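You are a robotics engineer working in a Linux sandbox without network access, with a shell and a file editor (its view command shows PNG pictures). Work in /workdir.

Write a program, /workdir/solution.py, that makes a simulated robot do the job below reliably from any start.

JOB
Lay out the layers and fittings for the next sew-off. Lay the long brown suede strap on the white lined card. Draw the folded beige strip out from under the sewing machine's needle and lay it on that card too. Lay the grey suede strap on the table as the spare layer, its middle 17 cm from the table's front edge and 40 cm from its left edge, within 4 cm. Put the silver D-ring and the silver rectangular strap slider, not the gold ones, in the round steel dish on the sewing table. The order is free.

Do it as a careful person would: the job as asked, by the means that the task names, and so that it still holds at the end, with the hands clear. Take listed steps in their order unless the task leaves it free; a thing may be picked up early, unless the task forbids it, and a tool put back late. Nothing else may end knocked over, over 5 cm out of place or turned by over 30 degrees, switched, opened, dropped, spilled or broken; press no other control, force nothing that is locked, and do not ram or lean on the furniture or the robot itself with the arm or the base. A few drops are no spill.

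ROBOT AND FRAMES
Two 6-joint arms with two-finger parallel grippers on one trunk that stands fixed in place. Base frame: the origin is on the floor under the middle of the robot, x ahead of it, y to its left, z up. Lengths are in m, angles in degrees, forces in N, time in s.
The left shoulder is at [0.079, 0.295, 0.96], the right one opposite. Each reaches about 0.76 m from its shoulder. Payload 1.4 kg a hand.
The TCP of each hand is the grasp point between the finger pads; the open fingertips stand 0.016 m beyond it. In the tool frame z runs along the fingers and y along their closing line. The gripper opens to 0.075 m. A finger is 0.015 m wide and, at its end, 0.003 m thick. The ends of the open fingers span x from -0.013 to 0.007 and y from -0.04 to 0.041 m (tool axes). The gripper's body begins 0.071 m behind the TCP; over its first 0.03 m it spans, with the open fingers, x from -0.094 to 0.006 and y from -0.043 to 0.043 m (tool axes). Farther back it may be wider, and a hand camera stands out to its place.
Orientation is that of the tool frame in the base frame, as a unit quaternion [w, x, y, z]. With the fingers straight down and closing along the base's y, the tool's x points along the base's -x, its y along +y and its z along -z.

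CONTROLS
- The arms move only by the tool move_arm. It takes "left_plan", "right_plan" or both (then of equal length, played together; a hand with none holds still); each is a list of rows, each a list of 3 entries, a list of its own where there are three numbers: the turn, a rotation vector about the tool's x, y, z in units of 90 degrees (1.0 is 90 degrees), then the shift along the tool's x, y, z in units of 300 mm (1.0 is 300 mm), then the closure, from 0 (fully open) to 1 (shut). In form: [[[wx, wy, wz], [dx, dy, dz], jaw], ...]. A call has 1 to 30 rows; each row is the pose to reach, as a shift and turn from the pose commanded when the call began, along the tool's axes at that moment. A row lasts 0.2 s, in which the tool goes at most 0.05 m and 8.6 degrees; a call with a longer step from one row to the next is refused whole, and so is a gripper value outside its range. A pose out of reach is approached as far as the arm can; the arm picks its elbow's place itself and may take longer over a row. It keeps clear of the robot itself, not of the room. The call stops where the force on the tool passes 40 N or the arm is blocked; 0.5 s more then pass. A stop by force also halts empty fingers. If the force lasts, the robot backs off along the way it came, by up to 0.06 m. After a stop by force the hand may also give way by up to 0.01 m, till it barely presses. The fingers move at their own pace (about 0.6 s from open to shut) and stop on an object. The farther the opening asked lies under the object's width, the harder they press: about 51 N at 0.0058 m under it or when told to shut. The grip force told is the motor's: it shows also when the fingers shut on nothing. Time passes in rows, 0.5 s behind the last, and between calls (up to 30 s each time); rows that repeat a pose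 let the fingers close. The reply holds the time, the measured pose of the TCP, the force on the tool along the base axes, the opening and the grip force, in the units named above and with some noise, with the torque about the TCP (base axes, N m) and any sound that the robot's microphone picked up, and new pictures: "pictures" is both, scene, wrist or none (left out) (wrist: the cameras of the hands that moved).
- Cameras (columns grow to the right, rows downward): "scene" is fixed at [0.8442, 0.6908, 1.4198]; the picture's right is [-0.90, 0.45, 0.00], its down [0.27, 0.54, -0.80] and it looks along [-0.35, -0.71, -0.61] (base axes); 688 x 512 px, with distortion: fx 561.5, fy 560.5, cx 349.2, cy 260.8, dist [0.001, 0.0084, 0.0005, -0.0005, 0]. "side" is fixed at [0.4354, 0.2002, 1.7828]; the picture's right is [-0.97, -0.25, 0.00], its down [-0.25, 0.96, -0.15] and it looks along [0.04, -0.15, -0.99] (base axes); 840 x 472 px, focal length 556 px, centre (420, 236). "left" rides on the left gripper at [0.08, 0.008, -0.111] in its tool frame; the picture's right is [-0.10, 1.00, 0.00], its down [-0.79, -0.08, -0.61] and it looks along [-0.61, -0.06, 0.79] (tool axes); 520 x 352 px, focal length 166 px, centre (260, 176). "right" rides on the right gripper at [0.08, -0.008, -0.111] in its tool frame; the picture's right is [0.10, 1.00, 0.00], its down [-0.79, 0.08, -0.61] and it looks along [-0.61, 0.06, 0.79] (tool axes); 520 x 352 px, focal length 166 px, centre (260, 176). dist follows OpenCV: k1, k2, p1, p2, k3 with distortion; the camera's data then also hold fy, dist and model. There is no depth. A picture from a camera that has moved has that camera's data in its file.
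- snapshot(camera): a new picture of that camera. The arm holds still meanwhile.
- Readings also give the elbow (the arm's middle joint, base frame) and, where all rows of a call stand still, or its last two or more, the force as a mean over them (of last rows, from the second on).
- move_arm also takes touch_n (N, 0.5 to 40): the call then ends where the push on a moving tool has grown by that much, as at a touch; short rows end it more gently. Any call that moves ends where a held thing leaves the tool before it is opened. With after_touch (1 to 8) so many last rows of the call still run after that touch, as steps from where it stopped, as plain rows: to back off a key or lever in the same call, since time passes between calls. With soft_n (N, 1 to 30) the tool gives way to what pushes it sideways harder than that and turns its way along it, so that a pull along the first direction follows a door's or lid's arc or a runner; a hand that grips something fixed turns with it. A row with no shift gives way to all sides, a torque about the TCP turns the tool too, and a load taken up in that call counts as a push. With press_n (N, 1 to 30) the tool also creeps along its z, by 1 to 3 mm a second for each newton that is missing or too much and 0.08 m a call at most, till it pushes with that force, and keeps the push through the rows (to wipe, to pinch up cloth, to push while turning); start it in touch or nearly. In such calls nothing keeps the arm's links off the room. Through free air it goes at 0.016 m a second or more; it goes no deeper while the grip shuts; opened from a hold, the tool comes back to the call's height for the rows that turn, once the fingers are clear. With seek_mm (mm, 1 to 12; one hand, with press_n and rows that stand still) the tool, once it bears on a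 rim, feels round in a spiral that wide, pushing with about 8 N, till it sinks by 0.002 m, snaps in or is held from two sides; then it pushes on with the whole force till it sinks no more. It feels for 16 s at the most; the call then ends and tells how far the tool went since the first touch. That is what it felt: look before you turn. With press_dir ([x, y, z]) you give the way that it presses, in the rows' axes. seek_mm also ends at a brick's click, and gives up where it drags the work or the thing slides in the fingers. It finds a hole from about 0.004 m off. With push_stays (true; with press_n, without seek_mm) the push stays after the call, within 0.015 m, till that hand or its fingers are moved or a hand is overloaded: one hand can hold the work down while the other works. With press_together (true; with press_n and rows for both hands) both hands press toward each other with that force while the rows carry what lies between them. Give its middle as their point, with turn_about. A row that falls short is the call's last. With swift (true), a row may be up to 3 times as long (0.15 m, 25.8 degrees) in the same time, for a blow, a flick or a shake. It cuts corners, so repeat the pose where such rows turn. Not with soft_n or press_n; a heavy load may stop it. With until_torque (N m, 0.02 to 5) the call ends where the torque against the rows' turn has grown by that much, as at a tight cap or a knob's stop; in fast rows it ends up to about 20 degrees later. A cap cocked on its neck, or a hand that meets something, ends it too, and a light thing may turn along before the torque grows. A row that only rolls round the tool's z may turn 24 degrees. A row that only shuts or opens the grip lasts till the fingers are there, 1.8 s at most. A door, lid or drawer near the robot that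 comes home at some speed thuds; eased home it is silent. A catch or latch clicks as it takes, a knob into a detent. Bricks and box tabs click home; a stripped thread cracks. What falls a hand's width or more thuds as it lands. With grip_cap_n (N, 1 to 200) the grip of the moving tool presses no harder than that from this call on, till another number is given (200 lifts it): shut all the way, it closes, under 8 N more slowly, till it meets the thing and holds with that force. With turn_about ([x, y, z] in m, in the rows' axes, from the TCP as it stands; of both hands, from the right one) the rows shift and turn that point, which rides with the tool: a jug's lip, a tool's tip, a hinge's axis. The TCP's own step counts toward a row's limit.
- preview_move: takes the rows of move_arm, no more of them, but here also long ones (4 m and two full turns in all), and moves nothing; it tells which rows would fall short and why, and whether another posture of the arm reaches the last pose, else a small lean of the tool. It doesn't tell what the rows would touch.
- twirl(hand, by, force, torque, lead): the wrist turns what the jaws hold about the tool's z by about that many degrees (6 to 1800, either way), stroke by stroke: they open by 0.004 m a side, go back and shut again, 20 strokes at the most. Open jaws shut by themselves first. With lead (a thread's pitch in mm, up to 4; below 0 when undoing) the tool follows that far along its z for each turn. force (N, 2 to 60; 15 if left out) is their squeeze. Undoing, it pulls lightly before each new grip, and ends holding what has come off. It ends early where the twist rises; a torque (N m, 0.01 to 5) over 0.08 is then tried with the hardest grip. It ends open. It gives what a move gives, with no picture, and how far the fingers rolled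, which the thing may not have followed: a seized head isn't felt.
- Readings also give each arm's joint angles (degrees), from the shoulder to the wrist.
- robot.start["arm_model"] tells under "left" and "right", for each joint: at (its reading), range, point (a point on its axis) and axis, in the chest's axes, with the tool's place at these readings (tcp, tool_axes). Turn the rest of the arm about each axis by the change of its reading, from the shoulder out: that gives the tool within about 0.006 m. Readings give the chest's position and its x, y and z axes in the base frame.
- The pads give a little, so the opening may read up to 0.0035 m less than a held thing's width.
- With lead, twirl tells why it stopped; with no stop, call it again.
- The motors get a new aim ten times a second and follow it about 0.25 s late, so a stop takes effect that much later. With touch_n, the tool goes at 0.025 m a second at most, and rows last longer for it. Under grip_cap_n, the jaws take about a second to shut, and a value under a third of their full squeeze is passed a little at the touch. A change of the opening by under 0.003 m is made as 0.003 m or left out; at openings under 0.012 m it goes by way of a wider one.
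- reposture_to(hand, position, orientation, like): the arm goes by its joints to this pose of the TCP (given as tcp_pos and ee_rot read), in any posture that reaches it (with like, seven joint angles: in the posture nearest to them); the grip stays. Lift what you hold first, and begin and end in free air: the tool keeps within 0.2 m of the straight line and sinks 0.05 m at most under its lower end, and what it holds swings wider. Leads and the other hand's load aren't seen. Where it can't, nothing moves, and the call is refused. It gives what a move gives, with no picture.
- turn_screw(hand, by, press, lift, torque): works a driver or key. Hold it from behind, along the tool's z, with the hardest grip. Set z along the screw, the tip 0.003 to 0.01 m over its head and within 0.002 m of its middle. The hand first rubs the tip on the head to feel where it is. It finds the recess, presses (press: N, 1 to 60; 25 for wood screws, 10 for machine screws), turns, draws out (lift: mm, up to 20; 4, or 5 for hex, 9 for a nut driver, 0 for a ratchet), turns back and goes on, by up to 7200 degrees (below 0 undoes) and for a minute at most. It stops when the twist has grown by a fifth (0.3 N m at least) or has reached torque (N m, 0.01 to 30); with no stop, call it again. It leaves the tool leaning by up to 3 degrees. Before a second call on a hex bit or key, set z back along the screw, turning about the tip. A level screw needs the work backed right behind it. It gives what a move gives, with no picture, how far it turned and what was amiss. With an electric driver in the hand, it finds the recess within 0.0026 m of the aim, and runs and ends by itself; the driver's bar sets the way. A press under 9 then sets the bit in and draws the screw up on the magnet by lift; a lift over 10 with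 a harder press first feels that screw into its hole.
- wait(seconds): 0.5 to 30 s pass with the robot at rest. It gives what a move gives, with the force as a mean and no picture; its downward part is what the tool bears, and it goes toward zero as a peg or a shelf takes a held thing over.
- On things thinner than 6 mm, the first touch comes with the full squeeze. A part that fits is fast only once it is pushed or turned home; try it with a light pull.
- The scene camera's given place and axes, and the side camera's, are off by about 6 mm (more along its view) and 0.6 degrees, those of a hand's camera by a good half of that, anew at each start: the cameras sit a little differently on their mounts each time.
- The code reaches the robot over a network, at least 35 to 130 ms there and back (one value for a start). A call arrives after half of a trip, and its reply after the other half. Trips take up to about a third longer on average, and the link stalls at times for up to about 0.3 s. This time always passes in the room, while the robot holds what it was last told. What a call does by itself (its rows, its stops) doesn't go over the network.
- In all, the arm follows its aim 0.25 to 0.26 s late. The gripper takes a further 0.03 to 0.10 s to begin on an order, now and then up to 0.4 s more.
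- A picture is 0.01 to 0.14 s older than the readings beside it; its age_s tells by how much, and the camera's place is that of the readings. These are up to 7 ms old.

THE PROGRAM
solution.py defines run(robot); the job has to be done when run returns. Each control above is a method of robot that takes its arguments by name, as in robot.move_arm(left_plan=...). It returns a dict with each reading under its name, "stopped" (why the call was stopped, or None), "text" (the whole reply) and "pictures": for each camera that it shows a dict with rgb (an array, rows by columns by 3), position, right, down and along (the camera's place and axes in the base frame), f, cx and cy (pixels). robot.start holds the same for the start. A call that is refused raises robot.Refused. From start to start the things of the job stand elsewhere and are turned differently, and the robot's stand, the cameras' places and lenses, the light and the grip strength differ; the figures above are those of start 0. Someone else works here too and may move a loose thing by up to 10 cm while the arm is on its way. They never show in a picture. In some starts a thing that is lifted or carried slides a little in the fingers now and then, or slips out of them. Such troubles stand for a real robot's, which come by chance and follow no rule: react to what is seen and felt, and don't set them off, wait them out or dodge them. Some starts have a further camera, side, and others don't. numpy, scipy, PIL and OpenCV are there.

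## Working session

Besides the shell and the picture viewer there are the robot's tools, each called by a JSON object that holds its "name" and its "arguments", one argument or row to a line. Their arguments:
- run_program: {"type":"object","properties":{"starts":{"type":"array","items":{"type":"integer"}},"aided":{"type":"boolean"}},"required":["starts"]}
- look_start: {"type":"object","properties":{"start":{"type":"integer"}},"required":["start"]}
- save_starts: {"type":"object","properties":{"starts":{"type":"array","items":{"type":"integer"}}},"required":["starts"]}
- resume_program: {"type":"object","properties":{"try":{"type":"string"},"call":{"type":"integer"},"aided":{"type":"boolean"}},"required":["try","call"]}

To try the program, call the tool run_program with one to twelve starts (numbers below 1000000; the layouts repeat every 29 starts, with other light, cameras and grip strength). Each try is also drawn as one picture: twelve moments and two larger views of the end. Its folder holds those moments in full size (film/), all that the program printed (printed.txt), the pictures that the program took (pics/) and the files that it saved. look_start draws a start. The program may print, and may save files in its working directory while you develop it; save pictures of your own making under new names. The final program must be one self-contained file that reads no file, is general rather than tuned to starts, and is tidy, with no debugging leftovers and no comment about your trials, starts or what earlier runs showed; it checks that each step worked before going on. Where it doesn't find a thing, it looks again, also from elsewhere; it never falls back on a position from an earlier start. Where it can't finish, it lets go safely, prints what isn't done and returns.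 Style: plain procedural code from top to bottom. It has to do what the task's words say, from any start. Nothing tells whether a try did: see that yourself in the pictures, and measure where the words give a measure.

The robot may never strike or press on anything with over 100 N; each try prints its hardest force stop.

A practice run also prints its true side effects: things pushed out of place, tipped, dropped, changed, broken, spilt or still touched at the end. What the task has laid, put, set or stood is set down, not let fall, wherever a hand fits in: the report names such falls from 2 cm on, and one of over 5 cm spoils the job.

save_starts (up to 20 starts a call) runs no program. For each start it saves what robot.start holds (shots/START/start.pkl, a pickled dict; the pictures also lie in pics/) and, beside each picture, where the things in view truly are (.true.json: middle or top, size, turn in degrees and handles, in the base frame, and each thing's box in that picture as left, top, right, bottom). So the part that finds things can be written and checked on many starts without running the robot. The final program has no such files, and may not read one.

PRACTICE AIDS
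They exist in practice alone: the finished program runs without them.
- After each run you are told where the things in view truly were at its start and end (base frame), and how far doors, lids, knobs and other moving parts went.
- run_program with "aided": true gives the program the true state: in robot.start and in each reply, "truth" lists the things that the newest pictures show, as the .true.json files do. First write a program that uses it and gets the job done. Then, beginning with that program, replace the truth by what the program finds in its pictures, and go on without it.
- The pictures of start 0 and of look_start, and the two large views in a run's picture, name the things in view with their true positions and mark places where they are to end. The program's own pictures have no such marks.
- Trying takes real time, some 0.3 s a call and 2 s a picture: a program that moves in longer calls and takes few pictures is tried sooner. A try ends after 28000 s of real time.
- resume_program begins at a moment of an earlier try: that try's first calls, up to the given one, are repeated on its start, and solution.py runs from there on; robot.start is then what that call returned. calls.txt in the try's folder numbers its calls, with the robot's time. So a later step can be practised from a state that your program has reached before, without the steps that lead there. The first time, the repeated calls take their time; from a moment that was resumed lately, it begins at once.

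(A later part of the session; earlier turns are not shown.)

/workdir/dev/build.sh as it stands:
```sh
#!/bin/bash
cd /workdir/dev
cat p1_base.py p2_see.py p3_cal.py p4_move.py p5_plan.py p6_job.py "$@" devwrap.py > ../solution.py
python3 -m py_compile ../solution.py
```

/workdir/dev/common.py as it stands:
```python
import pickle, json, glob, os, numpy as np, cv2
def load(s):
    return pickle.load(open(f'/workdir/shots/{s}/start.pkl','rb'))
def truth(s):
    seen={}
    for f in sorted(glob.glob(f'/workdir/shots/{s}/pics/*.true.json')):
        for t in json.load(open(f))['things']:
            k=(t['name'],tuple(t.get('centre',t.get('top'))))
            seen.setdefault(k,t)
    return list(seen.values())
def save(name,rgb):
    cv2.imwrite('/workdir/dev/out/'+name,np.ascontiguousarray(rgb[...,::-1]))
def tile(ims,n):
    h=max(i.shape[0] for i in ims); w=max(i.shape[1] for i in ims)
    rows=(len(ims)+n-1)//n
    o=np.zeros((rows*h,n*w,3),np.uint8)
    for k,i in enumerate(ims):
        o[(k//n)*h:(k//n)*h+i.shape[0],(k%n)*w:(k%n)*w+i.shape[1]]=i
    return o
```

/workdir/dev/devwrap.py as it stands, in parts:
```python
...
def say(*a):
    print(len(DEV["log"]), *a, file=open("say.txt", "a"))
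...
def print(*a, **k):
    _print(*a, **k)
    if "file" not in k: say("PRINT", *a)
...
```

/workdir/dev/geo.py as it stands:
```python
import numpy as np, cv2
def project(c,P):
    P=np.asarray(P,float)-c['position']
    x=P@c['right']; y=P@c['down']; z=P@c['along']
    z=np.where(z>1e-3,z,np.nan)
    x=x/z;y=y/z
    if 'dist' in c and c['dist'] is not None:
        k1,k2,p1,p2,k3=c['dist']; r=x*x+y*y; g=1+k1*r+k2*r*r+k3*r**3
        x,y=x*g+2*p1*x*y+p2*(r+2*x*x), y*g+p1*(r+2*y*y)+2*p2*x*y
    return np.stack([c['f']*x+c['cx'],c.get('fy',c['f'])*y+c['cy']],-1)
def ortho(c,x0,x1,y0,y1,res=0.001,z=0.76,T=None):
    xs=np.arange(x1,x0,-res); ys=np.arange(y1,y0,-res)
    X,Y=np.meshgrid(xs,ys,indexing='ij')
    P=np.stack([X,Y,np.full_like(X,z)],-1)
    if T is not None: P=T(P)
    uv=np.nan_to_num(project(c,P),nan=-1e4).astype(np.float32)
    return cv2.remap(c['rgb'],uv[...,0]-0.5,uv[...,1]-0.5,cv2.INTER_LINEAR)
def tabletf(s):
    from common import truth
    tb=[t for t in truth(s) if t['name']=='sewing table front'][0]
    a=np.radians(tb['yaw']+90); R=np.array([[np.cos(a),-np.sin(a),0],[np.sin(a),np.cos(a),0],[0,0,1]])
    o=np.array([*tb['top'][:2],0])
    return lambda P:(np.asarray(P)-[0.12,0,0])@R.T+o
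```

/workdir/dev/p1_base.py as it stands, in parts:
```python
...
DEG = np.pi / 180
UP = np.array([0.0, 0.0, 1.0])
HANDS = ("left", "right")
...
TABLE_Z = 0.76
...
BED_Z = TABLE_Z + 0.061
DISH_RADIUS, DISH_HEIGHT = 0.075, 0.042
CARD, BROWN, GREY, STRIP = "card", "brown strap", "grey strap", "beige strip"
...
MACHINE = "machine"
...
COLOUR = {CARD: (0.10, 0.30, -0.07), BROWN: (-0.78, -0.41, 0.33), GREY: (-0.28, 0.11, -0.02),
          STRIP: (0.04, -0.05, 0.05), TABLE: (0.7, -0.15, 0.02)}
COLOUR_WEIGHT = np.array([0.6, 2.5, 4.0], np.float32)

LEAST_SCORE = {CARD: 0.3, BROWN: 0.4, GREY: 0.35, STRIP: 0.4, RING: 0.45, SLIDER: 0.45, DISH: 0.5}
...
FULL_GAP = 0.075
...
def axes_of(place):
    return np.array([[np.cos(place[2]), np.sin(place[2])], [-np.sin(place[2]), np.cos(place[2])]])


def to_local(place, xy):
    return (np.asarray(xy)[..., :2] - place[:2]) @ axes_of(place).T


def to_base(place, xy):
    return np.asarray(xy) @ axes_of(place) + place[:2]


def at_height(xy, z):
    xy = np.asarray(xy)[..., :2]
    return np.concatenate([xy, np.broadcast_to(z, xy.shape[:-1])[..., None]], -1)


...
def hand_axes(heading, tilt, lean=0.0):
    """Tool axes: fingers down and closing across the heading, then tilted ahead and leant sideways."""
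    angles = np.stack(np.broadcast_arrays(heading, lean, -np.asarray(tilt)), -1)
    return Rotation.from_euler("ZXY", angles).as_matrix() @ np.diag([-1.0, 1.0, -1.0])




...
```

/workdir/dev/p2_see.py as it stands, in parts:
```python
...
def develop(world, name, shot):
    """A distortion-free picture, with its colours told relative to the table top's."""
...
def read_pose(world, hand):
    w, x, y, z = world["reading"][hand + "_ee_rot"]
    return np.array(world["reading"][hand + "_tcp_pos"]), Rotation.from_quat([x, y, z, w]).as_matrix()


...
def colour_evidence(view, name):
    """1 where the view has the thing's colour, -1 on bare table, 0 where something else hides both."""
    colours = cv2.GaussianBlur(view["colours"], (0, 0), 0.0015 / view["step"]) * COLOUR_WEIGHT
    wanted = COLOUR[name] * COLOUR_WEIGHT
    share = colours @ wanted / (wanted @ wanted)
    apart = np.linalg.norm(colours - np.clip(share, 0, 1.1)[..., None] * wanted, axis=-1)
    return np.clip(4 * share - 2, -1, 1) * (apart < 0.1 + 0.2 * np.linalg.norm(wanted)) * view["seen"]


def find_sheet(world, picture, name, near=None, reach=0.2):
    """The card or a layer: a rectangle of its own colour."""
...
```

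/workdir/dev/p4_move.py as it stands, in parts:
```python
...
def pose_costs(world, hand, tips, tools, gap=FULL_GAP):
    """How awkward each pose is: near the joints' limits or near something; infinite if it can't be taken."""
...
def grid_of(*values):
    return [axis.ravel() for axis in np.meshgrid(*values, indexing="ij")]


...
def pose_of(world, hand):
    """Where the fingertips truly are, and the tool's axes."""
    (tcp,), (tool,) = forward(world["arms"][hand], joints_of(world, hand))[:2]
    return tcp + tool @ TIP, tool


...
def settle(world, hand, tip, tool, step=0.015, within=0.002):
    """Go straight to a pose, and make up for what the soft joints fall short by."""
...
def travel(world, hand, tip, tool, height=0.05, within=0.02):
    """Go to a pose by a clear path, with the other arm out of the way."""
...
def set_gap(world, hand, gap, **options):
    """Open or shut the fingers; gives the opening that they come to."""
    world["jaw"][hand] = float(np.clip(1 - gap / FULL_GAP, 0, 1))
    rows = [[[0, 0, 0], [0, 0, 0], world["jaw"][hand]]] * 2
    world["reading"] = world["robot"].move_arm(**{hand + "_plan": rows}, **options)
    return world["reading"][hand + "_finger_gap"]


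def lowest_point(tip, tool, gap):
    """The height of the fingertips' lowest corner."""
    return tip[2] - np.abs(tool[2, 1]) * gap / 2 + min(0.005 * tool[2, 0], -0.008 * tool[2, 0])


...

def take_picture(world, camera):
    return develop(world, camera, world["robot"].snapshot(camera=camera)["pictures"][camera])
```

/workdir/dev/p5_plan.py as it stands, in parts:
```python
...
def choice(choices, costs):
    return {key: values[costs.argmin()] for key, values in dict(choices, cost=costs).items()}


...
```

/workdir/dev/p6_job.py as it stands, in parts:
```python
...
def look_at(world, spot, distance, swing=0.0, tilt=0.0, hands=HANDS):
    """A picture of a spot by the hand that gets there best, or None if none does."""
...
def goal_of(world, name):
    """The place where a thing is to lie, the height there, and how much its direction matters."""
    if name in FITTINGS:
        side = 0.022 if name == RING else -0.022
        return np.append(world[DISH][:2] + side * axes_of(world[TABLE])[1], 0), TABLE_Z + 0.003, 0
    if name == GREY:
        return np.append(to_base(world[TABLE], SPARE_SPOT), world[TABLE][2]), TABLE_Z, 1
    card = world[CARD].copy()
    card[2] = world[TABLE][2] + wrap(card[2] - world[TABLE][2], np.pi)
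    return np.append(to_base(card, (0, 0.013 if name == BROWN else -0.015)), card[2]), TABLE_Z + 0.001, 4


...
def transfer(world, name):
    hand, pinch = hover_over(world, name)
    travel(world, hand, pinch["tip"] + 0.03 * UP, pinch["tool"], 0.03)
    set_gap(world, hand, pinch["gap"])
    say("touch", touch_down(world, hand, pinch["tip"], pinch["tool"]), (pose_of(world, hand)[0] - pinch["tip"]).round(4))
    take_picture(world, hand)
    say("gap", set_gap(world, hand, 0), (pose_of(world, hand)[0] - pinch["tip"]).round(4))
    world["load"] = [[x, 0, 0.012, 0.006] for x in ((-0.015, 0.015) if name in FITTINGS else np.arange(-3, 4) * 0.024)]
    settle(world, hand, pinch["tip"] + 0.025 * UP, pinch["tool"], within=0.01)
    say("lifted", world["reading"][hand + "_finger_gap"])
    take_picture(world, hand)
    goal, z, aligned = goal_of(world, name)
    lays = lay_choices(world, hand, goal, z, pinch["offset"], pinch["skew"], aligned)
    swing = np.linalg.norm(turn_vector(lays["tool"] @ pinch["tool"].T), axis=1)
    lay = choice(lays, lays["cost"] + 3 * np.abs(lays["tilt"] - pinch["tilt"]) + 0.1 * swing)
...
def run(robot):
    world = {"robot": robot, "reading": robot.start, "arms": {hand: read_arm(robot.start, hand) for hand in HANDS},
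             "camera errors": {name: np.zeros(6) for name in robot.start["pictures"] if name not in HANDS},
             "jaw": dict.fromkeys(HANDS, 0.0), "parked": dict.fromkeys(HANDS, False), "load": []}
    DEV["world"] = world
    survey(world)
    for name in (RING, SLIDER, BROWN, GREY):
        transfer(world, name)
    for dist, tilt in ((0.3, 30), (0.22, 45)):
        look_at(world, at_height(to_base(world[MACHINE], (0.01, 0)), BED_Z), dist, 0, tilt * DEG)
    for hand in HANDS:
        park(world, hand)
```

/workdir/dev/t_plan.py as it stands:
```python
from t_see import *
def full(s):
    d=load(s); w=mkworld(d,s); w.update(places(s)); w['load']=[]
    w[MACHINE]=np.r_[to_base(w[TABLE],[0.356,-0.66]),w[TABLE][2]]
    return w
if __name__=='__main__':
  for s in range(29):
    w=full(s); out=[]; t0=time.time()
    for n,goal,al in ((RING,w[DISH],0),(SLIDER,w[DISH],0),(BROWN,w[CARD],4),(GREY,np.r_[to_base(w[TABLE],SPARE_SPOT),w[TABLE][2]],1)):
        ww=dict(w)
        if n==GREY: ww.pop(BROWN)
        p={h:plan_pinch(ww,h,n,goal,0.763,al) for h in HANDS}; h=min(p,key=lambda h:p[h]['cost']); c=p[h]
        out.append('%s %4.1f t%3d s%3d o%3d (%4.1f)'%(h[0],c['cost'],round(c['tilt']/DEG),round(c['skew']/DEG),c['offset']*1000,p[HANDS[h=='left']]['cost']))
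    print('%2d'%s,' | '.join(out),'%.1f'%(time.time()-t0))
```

View /workdir/dev/out/a.png

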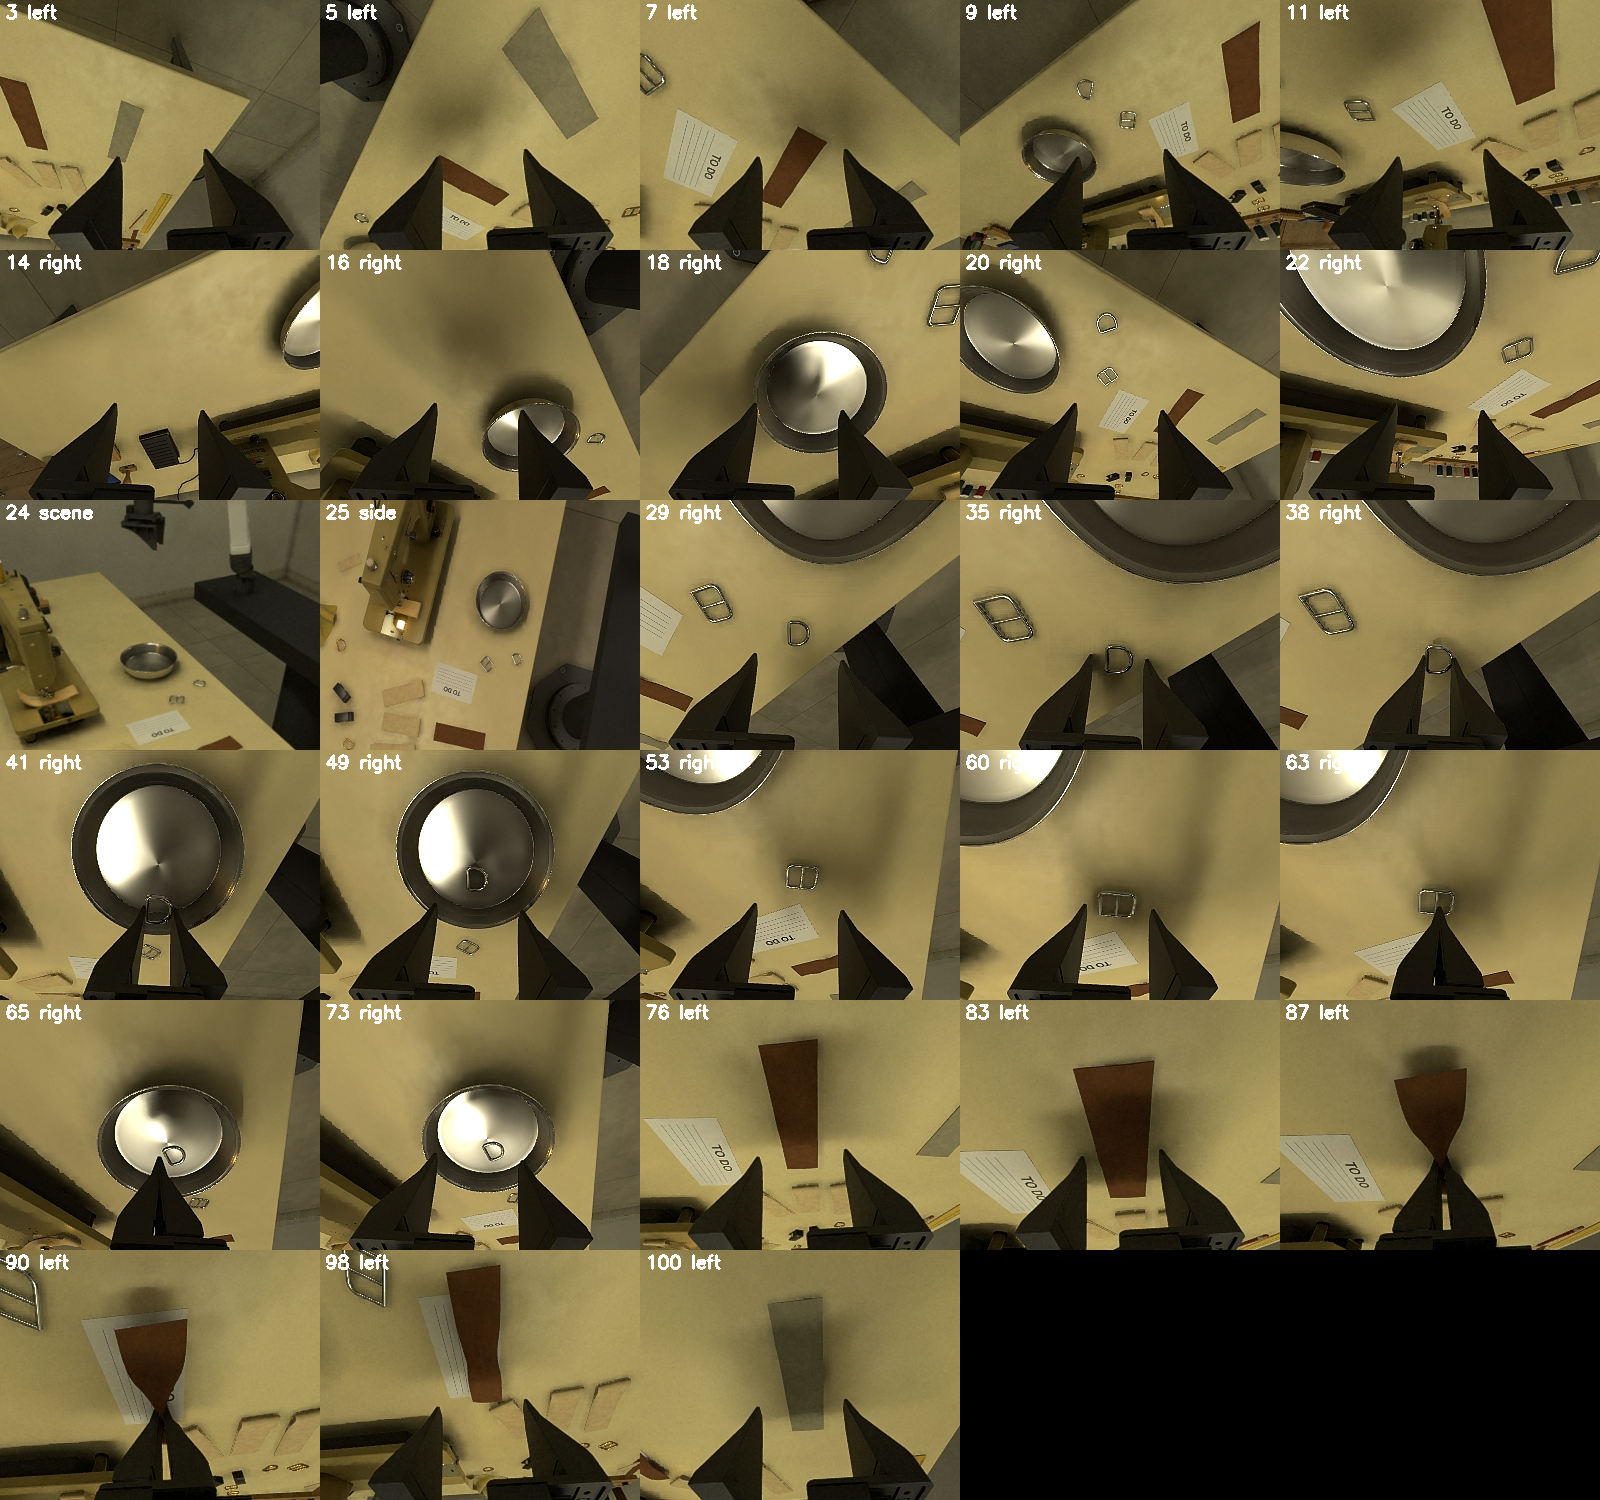

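```bash
cd /workdir/dev; cat > calls.py <<'E'
from t_see import *
run=glob.glob('/workdir/runs/'+sys.argv[1]+'*')[0]; L=pickle.load(open(run+'/log.pkl','rb'))
np.set_printoptions(suppress=True,linewidth=200)
prev=L[0][2]; W=None
for i,(n,k,r,snap) in enumerate(L):
    if snap: W=snap
    if n=='move_arm':
        h='left' if 'left_plan' in k else 'right'; rows=k[h+'_plan']
        if int(sys.argv[2])<=i<=int(sys.argv[3]):
            _,R=read_pose({'reading':prev},h); d=R@np.array(rows[-1][1])*300
            W['reading']=r; tip,tool=pose_of(W,h)
            print(i,h[0],len(rows),'cmd',d.round(1),'got',((np.array(r[h+'_tcp_pos'])-prev[h+'_tcp_pos'])*1000).round(1),'tip',(tip*1000).round(1),'F',r[h+'_force'],'gap',r[h+'_finger_gap'],r[h+'_finger_force'],{a:b for a,b in k.items() if 'plan' not in a},(r['stopped'] or '')[:70])
        prev=r
E
python3 calls.py 005 31 95
```

```text
31 r 2 cmd [0. 0. 0.] got [-0.6 -0.2 -2. ] tip [379.5 -20.  791.8] F [0.4, 0.5, 1.6] gap 0.0469 0.1 {} 
32 r 2 cmd [ -3.8  -3.2 -19.8] got [ -3.1  -2.8 -18. ] tip [376.6 -22.9 773.7] F [0.1, 0.2, 1.0] gap 0.0469 0.0 {} 
33 r 1 cmd [-1.  -0.3 -1.7] got [-1.1 -0.1 -2.4] tip [375.1 -22.8 771.6] F [-0.2, -0.3, 1.1] gap 0.0469 0.2 {} 
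34 r 5 cmd [  0.5  -0.5 -23.5] got [ 1.8  0.2 -9.4] tip [376.4 -23.5 761.5] F [0.4, 1.0, 0.4] gap 0.0469 0.0 {'touch_n': 5} stopped in row 4 (right hand): the force on the tool changed by as muc
36 r 2 cmd [0. 0. 0.] got [-0.1  0.2  0. ] tip [376.4 -23.5 761.5] F [-0.4, -0.3, 0.3] gap 0.0239 51.2 {} 
37 r 2 cmd [-0.9  0.2 23.5] got [-2.8 -3.2 15.2] tip [374.  -26.1 777.7] F [0.4, 0.0, -2.4] gap 0.0239 51.0 {} 
39 r 9 cmd [  87.3 -105.    45.4] got [  88.2 -102.2   57.1] tip [ 463.  -125.7  834.2] F [-6.0, -2.4, 0.4] gap 0.0239 51.2 {} 
40 r 1 cmd [ -1.   -2.3 -11.3] got [ -3.   -1.6 -12.5] tip [ 459.5 -127.2  822.3] F [-5.3, -3.4, -0.2] gap 0.0239 51.3 {} 
42 r 4 cmd [  2.1  -0.9 -47.2] got [  4.7   1.8 -43.9] tip [ 464.  -125.2  777.5] F [1.8, 0.7, 1.6] gap 0.0239 51.1 {} 
43 r 1 cmd [-2.2 -2.9 -2.5] got [-2.  -1.8 -3.6] tip [ 461.6 -127.6  774.1] F [-4.2, -1.8, 2.0] gap 0.0239 50.7 {} 
44 r 5 cmd [  0.1  -0.6 -23.1] got [-1.4  0.1  0.7] tip [ 460.8 -127.7  774.5] F [-0.7, -0.3, 0.0] gap 0.0239 50.9 {'touch_n': 5} stopped in row 3 (right hand): the force on the tool changed by as muc
45 r 1 cmd [-0. -0.  4.] got [-0.8 -0.4  0.1] tip [ 459.9 -127.2  775.2] F [2.0, 0.7, -0.5] gap 0.0239 50.9 {} 
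46 r 2 cmd [0. 0. 0.] got [1.  0.5 0. ] tip [ 461.1 -126.6  775.2] F [1.8, 0.7, -0.6] gap 0.038 0.1 {} 
47 r 5 cmd [ 0.6 -1.6 67.8] got [-3.1 -3.3 61.5] tip [ 458.  -130.1  836.5] F [-2.9, -0.8, -2.6] gap 0.038 0.1 {} 
48 r 2 cmd [0. 0. 0.] got [0.  0.8 0.4] tip [ 457.8 -129.3  837.2] F [0.4, 0.8, -1.9] gap 0.075 0.1 {} 
50 r 5 cmd [  4.3 140.5 -23.4] got [  6.1 136.3 -15.1] tip [467.5   8.4 822.7] F [-4.9, -3.9, 0.6] gap 0.075 0.1 {} 
51 r 1 cmd [-2.   4.5 -7.8] got [ 0.4  6.4 -3.3] tip [467.8  15.2 820.2] F [-8.3, -7.3, -0.4] gap 0.075 0.1 {} 
52 r 1 cmd [-2.1 -2.2 -5.2] got [-0.8  0.  -3.7] tip [466.7  15.1 815.4] F [0.9, 0.2, 1.4] gap 0.075 0.0 {} 
54 r 1 cmd [ -3.   -0.2 -25.4] got [ -1.8  -0.9 -24.2] tip [464.9  14.  792. ] F [5.6, 4.1, 0.6] gap 0.075 0.0 {} 
55 r 2 cmd [0. 0. 0.] got [-1.2  0.2 -1.3] tip [463.5  14.4 790.3] F [-3.6, -4.1, 0.4] gap 0.058 0.0 {} 
56 r 2 cmd [ -0.    0.3 -18.3] got [  1.3   2.6 -14.7] tip [465.2  16.9 775.8] F [6.2, 4.1, 1.2] gap 0.058 0.1 {} 
57 r 1 cmd [-1.6 -2.  -3.7] got [-3.4 -3.6 -9.3] tip [461.5  12.9 766.1] F [0.3, -0.8, 0.4] gap 0.058 0.0 {} 
58 r 1 cmd [1.8 1.8 5.9] got [0.9 1.3 5.4] tip [462.7  13.9 771.8] F [-5.2, -4.3, -1.2] gap 0.058 0.0 {} 
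59 r 5 cmd [  0.7   0.9 -23.8] got [0.2 0.4 0.1] tip [462.3  14.7 771.4] F [1.7, 1.7, 0.0] gap 0.058 0.0 {'touch_n': 5} stopped in row 2 (right hand): the force on the tool changed by as muc
61 r 2 cmd [0. 0. 0.] got [-0.3 -0.4 -1.2] tip [462.2  14.6 770.9] F [2.6, 1.2, 0.3] gap 0.0 39.2 {} 
62 r 1 cmd [ 1.3  0.2 14.1] got [-0.7 -1.1  7.6] tip [461.9  13.1 778.8] F [4.9, 3.1, -2.0] gap 0.0 39.2 {} 
64 r 11 cmd [   0.8 -187.2   44.2] got [   2.6 -184.4   47.1] tip [ 463.1 -169.7  825.1] F [5.0, 2.1, 0.1] gap 0.0 39.1 {} 
66 r 4 cmd [ -1.2  -2.5 -50.1] got [  1.1  -1.5 -41.6] tip [ 464.2 -171.   783.8] F [-2.6, -0.6, 2.5] gap 0.0 39.0 {} 
67 r 1 cmd [-2.2 -1.2 -8.8] got [-2.9 -1.6 -9.8] tip [ 461.1 -173.   773.7] F [-8.3, -2.3, 1.5] gap 0.0 39.1 {} 
68 r 5 cmd [  0.6   0.8 -22.7] got [-1.8 -0.9  0.2] tip [ 459.6 -173.2  774.4] F [-2.3, -0.9, 0.9] gap 0.0 39.5 {'touch_n': 5} stopped in row 3 (right hand): the force on the tool changed by as muc
69 r 1 cmd [-0.1 -0.   4. ] got [-0.9 -0.3  1. ] tip [ 458.7 -173.5  775.2] F [2.6, 2.1, -1.3] gap 0.0 39.1 {} 
70 r 2 cmd [0. 0. 0.] got [0.  0.1 0.4] tip [ 458.5 -173.6  775.6] F [-2.9, -0.9, -0.8] gap 0.014 0.1 {} 
71 r 5 cmd [ 3.   1.3 67.4] got [ 1.8 -0.9 61.7] tip [ 460.6 -174.5  837. ] F [0.1, 1.6, -3.5] gap 0.014 0.1 {} 
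72 r 2 cmd [0. 0. 0.] got [1.1 0.5 2.3] tip [ 461.6 -174.   839.4] F [1.0, 0.9, -1.5] gap 0.075 0.0 {} 
74 r 13 cmd [-187.7 -278.2  159.5] got [-188.6 -277.7  156.3] tip [ 279.7 -449.5  997.2] F [-2.5, 2.7, -2.4] gap 0.075 0.0 {} 
75 l 10 cmd [ 213.1 -243.9 -191. ] got [ 211.6 -240.8 -190.8] tip [495.5 207.8 816.2] F [-7.6, 1.7, -0.1] gap 0.075 0.0 {} 
77 l 1 cmd [  3.6  -4.  -26.2] got [  8.3  -5.2 -25.5] tip [503.7 203.1 790.5] F [6.7, -1.1, 0.4] gap 0.075 0.0 {} 
78 l 2 cmd [0. 0. 0.] got [ 0.4 -0.8 -0.5] tip [503.7 202.7 789.7] F [2.0, 0.9, 1.2] gap 0.0669 0.1 {} 
79 l 2 cmd [ -4.5   1.3 -17.7] got [ -4.5   0.9 -13.9] tip [499. 203. 776.] F [0.0, -0.1, 1.9] gap 0.0669 0.0 {} 
80 l 1 cmd [-0.1  0.9 -4. ] got [ 0.1  0.8 -3.2] tip [499.2 203.9 772.7] F [1.5, -0.9, 1.3] gap 0.0669 0.0 {} 
81 l 5 cmd [ -0.    0.  -24.7] got [-0.5  0.4 -7.2] tip [498.8 204.7 765.5] F [0.1, 0.5, 1.2] gap 0.0669 0.4 {'touch_n': 5} stopped in row 4 (left hand): the force on the tool changed by as much
82 l 4 cmd [  0.3  -0.9 -17.4] got [-0.1  0.   0. ] tip [498.8 204.7 765.5] F [0.5, -0.6, -0.3] gap 0.0669 0.1 {'touch_n': 5} stopped in row 4 (left hand): the force on the tool changed by as much
84 l 2 cmd [0. 0. 0.] got [0.2 0.6 0.6] tip [498.8 205.  766.2] F [1.6, -1.5, -0.2] gap 0.003 51.0 {} 
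85 l 2 cmd [-0.  -1.  18.9] got [-4.6  1.   9. ] tip [493.9 206.8 774.8] F [-5.3, 1.2, -1.1] gap 0.003 51.2 {} 
86 l 1 cmd [ 4.5 -2.8 10.1] got [ 5.6 -3.3  9.6] tip [499.9 202.8 784.5] F [2.2, 0.8, -1.5] gap 0.003 50.8 {} 
88 l 6 cmd [  48.1 -108.4    7.2] got [  53.  -109.2   22.6] tip [553.6  93.3 806.8] F [-13.6, 6.5, -1.3] gap 0.003 50.9 {} 
89 l 2 cmd [ -4.8   0.6 -15.7] got [ -3.    0.5 -12.1] tip [550.4  93.6 794.8] F [2.4, 0.0, 2.2] gap 0.003 50.7 {} 
91 l 2 cmd [ -1.7   0.3 -21.7] got [ -2.9   1.2 -21.1] tip [547.1  95.4 773.3] F [-7.3, 4.1, 0.8] gap 0.003 51.6 {} 
92 l 5 cmd [  1.4  -1.3 -24.4] got [-1.4  0.5 -3.7] tip [545.4  96.  769.7] F [1.3, -0.1, -0.3] gap 0.003 50.5 {'touch_n': 5} stopped in row 2 (left hand): the force on the tool changed by as much
93 l 5 cmd [  2.9  -1.8 -20.8] got [-0.3 -0.1 -0.2] tip [545.1  96.  769.3] F [-4.4, 2.6, 0.9] gap 0.003 51.1 {'touch_n': 5} stopped in row 2 (left hand): the force on the tool changed by as much
94 l 1 cmd [-0.3  0.2  3.9] got [-0.5  0.4 -1.6] tip [544.8  96.2 768.1] F [8.4, -3.6, -0.4] gap 0.003 51.4 {} 
95 l 2 cmd [0. 0. 0.] got [ 0.2  0.6 -0.2] tip [544.7  96.8 767.2] F [-0.5, 0.4, 0.4] gap 0.0534 0.0 {} 
```

```bash
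cd /workdir/dev; cat >> t_see.py <<'E'
def getlog(run):
    run=glob.glob('/workdir/runs/'+run+'*')[0]; return pickle.load(open(run+'/log.pkl','rb'))
def at(L,i):
    """world and developed picture at snapshot call i"""
    w=pickle.loads(pickle.dumps(L[i][3])); w['reading']=[l[2] for l in L[:i] if 'left_tcp_pos' in l[2]][-1]
    (c,sh),=L[i][2]['pictures'].items()
    return w,develop(w,c,sh)
def showview(v):
    c=v['colours']; return (np.clip(np.stack([c[...,0]*0.7+0.6,c[...,1]*2+0.4,c[...,2]*3+0.4],-1),0,1)*255*v['seen'][...,None]).astype(np.uint8)
def showev(e,k=1):
    return np.repeat((np.clip(e*k,-1,1)*127+128).astype(np.uint8)[...,None],3,-1)
E
python3 - <<'E'
from t_see import *
L=getlog('005'); w,p=at(L,100)
f=find_sheet(w,p,GREY,w[GREY][:2]); print(f['place'],f['score'],w[GREY])
v=f['view']; c=v['colours']; loc=to_local(w[GREY],v['points'])
for x in np.arange(-0.06,0.07,0.02):
    m=(abs(loc[...,0]-x)<0.01)&(abs(loc[...,1])<0.015); m2=(abs(loc[...,0]-x)<0.01)&(abs(abs(loc[...,1])-0.035)<0.006); print(c[m].mean(0).round(2),c[m2].mean(0).round(2))
save('a.png',cv2.resize(tile([showview(v),showev(f['evidence'])],2),None,fx=2,fy=2))
E
```

```text
[ 0.47794008  0.39463664 -0.07747166] 0.25944003462791443 [0.47794008 0.39463664 3.05692302]
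[-0.37  0.11 -0.02] [0.04 0.   0.  ]
[-0.61  0.06 -0.02] [-0.12 -0.01  0.  ]
[-0.62  0.03 -0.01] [-0.14 -0.01  0.  ]
[-0.6   0.03 -0.01] [-0.14 -0.01 -0.  ]
[-0.58  0.03 -0.01] [-0.14 -0.02  0.  ]
[-0.63  0.03 -0.01] [-0.17 -0.02  0.  ]
[-0.47  0.06 -0.02] [-0.07  0.01 -0.  ]
```

View /workdir/dev/out/a.png

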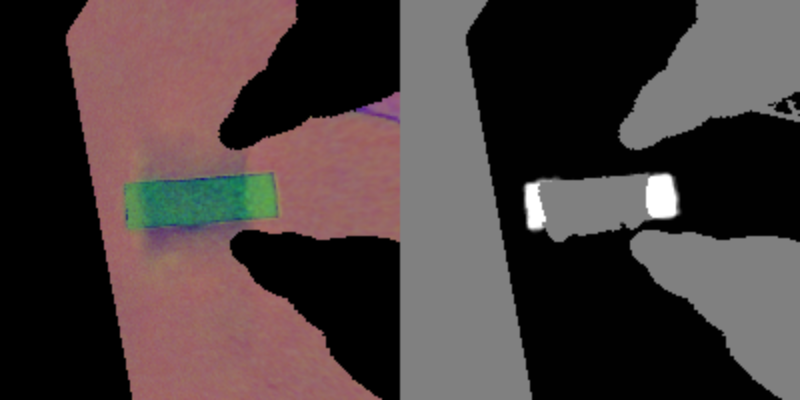

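```bash
cd /workdir/dev; python3 - <<'E'
s=open('p1_base.py').read()
s=s.replace('''COLOUR_WEIGHT = np.array([0.6, 2.5, 4.0], np.float32)''','''COLOUR_WEIGHT = np.array([0.6, 2.5, 4.0], np.float32)
SHADOW_PROOF = np.array([[0.35, -0.37, 0], [0, 2.5, 0], [0, 0, 4.0]], np.float32)''')
s=s.replace("DISH_RADIUS, DISH_HEIGHT = 0.075, 0.042","DISH_RADIUS, DISH_HEIGHT, DISH_FLOOR = 0.075, 0.042, 0.014")
open('p1_base.py','w').write(s)
s=open('p2_see.py').read()
s=s.replace('''0.0015 / view["step"]) * COLOUR_WEIGHT
    wanted = COLOUR[name] * COLOUR_WEIGHT''','''0.0015 / view["step"]) @ SHADOW_PROOF
    wanted = COLOUR[name] @ SHADOW_PROOF''')
open('p2_see.py','w').write(s)
s=open('p4_move.py').read()
i=s.index('def lowest_point'); j=s.index('def take_picture')
s=s[:i]+'''def press_down(world, hand, gap, seconds):
    """Bear lightly on what lies below while the fingers go to this opening; gives the fingertips' height."""
    world["jaw"][hand] = float(np.clip(1 - gap / FULL_GAP, 0, 1))
    rows = [[[0, 0, 0], [0, 0, 0], world["jaw"][hand]]] * round(seconds / 0.2)
    down = (-UP @ pose_of(world, hand)[1]).tolist()
    world["reading"] = world["robot"].move_arm(**{hand + "_plan": rows}, press_n=2, press_dir=down)
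    return pose_of(world, hand)[0][2]


def touch_down(world, hand, tip, tool):
    """Come down on the surface that the pose lies on; gives how far above it the fingertips came to rest."""
    settle(world, hand, tip + 0.014 * UP, tool, within=0.003)
    height = pose_of(world, hand)[0][2]
    for _ in range(4):
        before, height = height, press_down(world, hand, FULL_GAP * (1 - world["jaw"][hand]), 1.6)
        if before - height < 0.002:
            break
    return height - tip[2]


'''+s[j:]
open('p4_move.py','w').write(s)
s=open('p6_job.py').read()
s=s.replace('''    say("gap", set_gap(world, hand, 0), (pose''','''    press_down(world, hand, 0, 1.4)
    say("gap", world["reading"][hand + "_finger_gap"], (pose''')
s=s.replace("TABLE_Z + 0.003, 0","TABLE_Z + DISH_FLOOR, 0")
s=s.replace('''    for dist, tilt in ((0.3, 30), (0.22, 45)):
        look_at(world, at_height(to_base(world[MACHINE], (0.01, 0)), BED_Z), dist, 0, tilt * DEG)
''','''    strip_trial(world)
''')
open('p6_job.py','w').write(s)
E
cat > x1.py <<'E'

def plan_draw(world, hand):
    machine = world[MACHINE]
    skews, tilts, depths = grid_of(np.arange(-30, 31, 5) * DEG, np.arange(52, 71, 2) * DEG, [0.014, 0.018])
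    tools = hand_axes(machine[2] + skews, tilts)
    costs = 2.5 * np.abs(skews) + 50 * (0.018 - depths) + 2 * np.abs(tilts - 62 * DEG)
    tips = at_height(to_base(machine, np.c_[depths, 0 * depths]), BED_Z + 0.005)
    back = np.append(-axes_of(machine)[0], 0)
    for drawn in (0, 0.05, 0.10):
        costs = costs + pose_costs(world, hand, tips + drawn * back + (drawn > 0) * 0.008 * UP, tools, 0.06) * (1 if drawn == 0 else 0.4)
    return choice({"tip": tips, "tool": tools, "tilt": tilts, "skew": skews, "depth": depths}, costs)


def both(world):
    for c in ("scene", "side"):
        take_picture(world, c)


def strip_trial(world):
    for dist, tilt in ((0.3, 25), (0.2, 35)):
        look_at(world, at_height(to_base(world[MACHINE], (0.01, 0)), BED_Z), dist, 0, tilt * DEG)
    plans = {hand: plan_draw(world, hand) for hand in HANDS}
    hand = min(plans, key=lambda key: plans[key]["cost"]); p = plans[hand]
    say("draw", hand, p["cost"], p["tilt"] / DEG, p["skew"] / DEG, p["depth"])
    back = np.append(-axes_of(world[MACHINE])[0], 0)
    travel(world, hand, p["tip"] + 0.05 * back + 0.04 * UP, p["tool"], 0.1, 0.004)
    take_picture(world, hand)
    set_gap(world, hand, 0.062)
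    settle(world, hand, p["tip"] + 0.03 * back + 0.016 * UP, p["tool"])
    take_picture(world, hand)
    say("touch", touch_down(world, hand, p["tip"], p["tool"]), (pose_of(world, hand)[0] - p["tip"]).round(4))
    take_picture(world, hand); both(world)
    press_down(world, hand, 0, 1.4)
    say("gap", world["reading"][hand + "_finger_gap"], (pose_of(world, hand)[0] - p["tip"]).round(4))
    take_picture(world, hand); both(world)
    for d in (0.04, 0.10):
        settle(world, hand, p["tip"] + d * back + 0.008 * UP, p["tool"], 0.008, 0.01)
        say("gap", world["reading"][hand + "_finger_gap"], (pose_of(world, hand)[0] - p["tip"]).round(4))
        take_picture(world, hand); both(world)
    for d, tilt in ((0.16, 45), (0.2, 15)):
        settle(world, hand, p["tip"] + d * back + 0.03 * UP, hand_axes(world[MACHINE][2] + p["skew"], tilt * DEG), 0.015, 0.01)
        take_picture(world, hand); both(world)
    tool = hand_axes(world[MACHINE][2] + p["skew"], 45 * DEG)
    settle(world, hand, p["tip"] + 0.2 * back + 0.03 * UP, tool, 0.015, 0.01)
    say("touch", touch_down(world, hand, at_height(p["tip"] + 0.2 * back, TABLE_Z + 0.005), tool))
    take_picture(world, hand); both(world)
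    set_gap(world, hand, 0.06)
    settle(world, hand, p["tip"] + 0.22 * back + 0.03 * UP, hand_axes(world[MACHINE][2] + p["skew"], 20 * DEG), 0.015, 0.01)
    take_picture(world, hand); both(world)
E
./build.sh x1.py
python3 - <<'E'
import sys; sys.path.insert(0,'/workdir/dev')
from t_plan import *
exec(open('/workdir/dev/x1.py').read())
for s in range(29):
    w=full(s); o=[]
    for h in HANDS:
        p=plan_draw(w,h); o.append('%s %.1f t%d s%d d%d'%(h[0],p['cost'],round(p['tilt']/DEG),round(p['skew']/DEG),p['depth']*1000))
    print(s,*o,end=' | ' if s%3<2 else '\n')
E
```

```text
0 l 0.7 t66 s-10 d18 r 0.5 t64 s-10 d18 | 1 l 0.7 t66 s-10 d18 r 0.3 t66 s0 d18 | 2 l inf t52 s-30 d14 r 0.5 t66 s0 d14
3 l 0.3 t66 s0 d18 r 0.3 t66 s0 d18 | 4 l 2.1 t68 s-20 d14 r inf t52 s-30 d14 | 5 l 2.8 t68 s-30 d14 r 0.3 t66 s0 d18
6 l 0.7 t66 s-10 d18 r 0.3 t66 s0 d18 | 7 l 0.5 t66 s0 d18 r inf t52 s-30 d14 | 8 l 2.8 t68 s-30 d14 r 0.3 t66 s0 d18
9 l 0.3 t66 s0 d18 r 0.3 t66 s0 d18 | 10 l 2.8 t68 s-30 d14 r 0.3 t66 s0 d18 | 11 l 0.7 t66 s-10 d18 r 0.3 t66 s0 d18
12 l 0.3 t66 s0 d18 r 0.3 t66 s0 d18 | 13 l 2.1 t68 s-20 d14 r inf t52 s-30 d14 | 14 l inf t52 s-30 d14 r 0.4 t66 s0 d14
15 l 2.8 t68 s-30 d14 r 0.3 t66 s0 d18 | 16 l inf t52 s-30 d14 r 0.3 t66 s0 d18 | 17 l inf t52 s-30 d14 r 0.5 t66 s0 d14
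18 l 0.3 t66 s0 d18 r 0.3 t66 s0 d18 | 19 l 0.3 t66 s0 d18 r 0.3 t66 s0 d18 | 20 l 0.3 t66 s0 d18 r 0.3 t66 s0 d18
21 l inf t52 s-30 d14 r 0.5 t66 s0 d14 | 22 l 0.7 t66 s-10 d18 r 0.3 t66 s0 d18 | 23 l 0.4 t64 s-5 d18 r 0.4 t64 s-5 d18
24 l inf t52 s-30 d14 r 0.5 t66 s0 d14 | 25 l 0.4 t64 s-5 d18 r 0.4 t64 s-5 d18 | 26 l 0.7 t66 s-10 d18 r 0.3 t66 s0 d18
27 l 0.7 t66 s-10 d18 r 0.3 t66 s0 d18 | 28 l 0.7 t66 s-10 d18 r 0.3 t66 s0 d18 | 
```

{"name": "run_program", "arguments": {
  "starts": [3]
}}

```text
start 3: the program ran to its end; ended at 129 s after 77 calls; force stops 0; side effects: none; picture: runs/006_start3/film.png
truly, at the start (base frame, m): suede strap middle [0.45, 0.21, 0.761], its own corners [[0.374, 0.227, 0.763], [0.377, 0.182, 0.761], [0.526, 0.193, 0.761], [0.523, 0.238, 0.763]], 100% lying open; job card middle [0.425, -0.006, 0.76], turned -53.0 degrees; folded suede strip middle [0.702, -0.05, 0.83], its own corners [[0.757, -0.031, 0.859], [0.757, -0.069, 0.859], [0.755, -0.069, 0.861], [0.755, -0.032, 0.861]], 45% lying open; suede strap middle [0.431, 0.399, 0.761], its own corners [[0.358, 0.427, 0.763], [0.354, 0.382, 0.761], [0.503, 0.37, 0.761], [0.507, 0.415, 0.763]], 100% lying open; sewing table front top [0.41, -0.15, 0.76], turned -90.0 degrees; D-ring middle [0.344, -0.162, 0.762], turned -164.0 degrees; fittings dish middle [0.488, -0.346, 0.781], turned 83.0 degrees; strap slider middle [0.429, -0.225, 0.762], turned -70.0 degrees; zigzag slider middle [0.651, -0.15, 1.001], slid to 0.0 (shut 0.0, open 0.036); thread tension dial middle [0.66, -0.088, 0.926], turned to -0.0 degrees (shut 0.0, open 240.0); stitch length dial middle [0.652, -0.272, 0.972], turned to 200.0 degrees (shut 0.0, open 250.0); reverse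 button middle [0.655, -0.272, 0.917], slid to -0.0 (shut 0.0, open 0.007); drop feed knob middle [0.643, -0.255, 0.832], turned to 0.0 degrees (shut 0.0, open 90.0); power switch middle [0.655, -0.282, 0.882], slid to 0.02 (shut 0.0, open 0.02); bobbin winder latch middle [0.679, -0.274, 1.051], slid to 0.0 (shut 0.0, open 0.008); sewing machine middle [0.705, -0.154, 0.925], turned -90.0 degrees
truly, at the end (base frame, m): suede strap middle [0.45, 0.21, 0.761], its own corners [[0.374, 0.227, 0.763], [0.377, 0.182, 0.761], [0.526, 0.193, 0.761], [0.523, 0.238, 0.763]], 100% lying open; job card middle [0.425, -0.006, 0.76], turned -53.0 degrees; folded suede strip middle [0.702, -0.05, 0.83], its own corners [[0.757, -0.031, 0.859], [0.757, -0.069, 0.859], [0.755, -0.069, 0.861], [0.755, -0.032, 0.861]], 45% lying open; suede strap middle [0.431, 0.399, 0.761], its own corners [[0.358, 0.427, 0.763], [0.354, 0.382, 0.761], [0.503, 0.37, 0.761], [0.507, 0.415, 0.763]], 100% lying open; sewing table front top [0.41, -0.15, 0.76], turned -90.0 degrees; D-ring middle [0.485, -0.324, 0.776], turned -164.0 degrees; fittings dish middle [0.488, -0.346, 0.781], turned 83.0 degrees; strap slider middle [0.486, -0.368, 0.776], turned -90.0 degrees; power switch middle [0.655, -0.282, 0.882], slid to 0.02 (shut 0.0, open 0.02); drop feed knob middle [0.643, -0.255, 0.832], turned to 0.0 degrees (shut 0.0, open 90.0); reverse button middle [0.655, -0.272, 0.917], slid to -0.0 (shut 0.0, open 0.007); stitch length dial middle [0.652, -0.272, 0.972], turned to 200.0 degrees (shut 0.0, open 250.0); speed pedal middle [0.658, -0.51, 0.793], turned to -0.0 degrees (shut 0.0, open 10.0); foot control middle [0.66, -0.51, 0.771], turned -90.0 degrees; hand wheel middle [0.7, -0.343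, 0.99], turned to -0.0 degrees (shut 0.0, open 360.0); sewing machine middle [0.705, -0.154, 0.925], turned -90.0 degrees
truly, parts that move: zigzag slider slides from 0 (shut) to 36 (open) mm: 0 at the start, 0 to 0 on the way, 0 at the end; thread tension dial turns from 0 (shut) to 240 (open) degrees: -0 at the start, -0 to -0 on the way, -0 at the end; stitch length dial turns from 0 (shut) to 250 (open) degrees: 200 at the start, 200 to 200 on the way, 200 at the end; reverse button slides from 0 (shut) to 7 (open) mm: -0 at the start, -0 to -0 on the way, -0 at the end; drop feed knob turns from 0 (shut) to 90 (open) degrees: 0 at the start, 0 to 0 on the way, 0 at the end; power switch slides from 0 (shut) to 20 (open) mm: 20 at the start, 20 to 20 on the way, 20 at the end; bobbin winder latch slides from 0 (shut) to 8 (open) mm: 0 at the start, 0 to 0 on the way, 0 at the end; hand wheel turns from 0 (shut) to 360 (open) degrees: -0 at the start, -0 to -0 on the way, -0 at the end
^^^^^^^
  File "solution.py", line 687, in travel
    park(world, other)
    ~~~~^^^^^^^^^^^^^^
  File "solution.py", line 697, in park
    goal = joints_for(world, hand, np.array([0.28, 0.45 * side, 1.0]), hand_axes(35 * DEG * side, 0))
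  File "solution.py", line 657, in joints_for
    raise RuntimeError("the %s hand can't reach its pose" % hand)
RuntimeError: the right hand can't reach its pose
```

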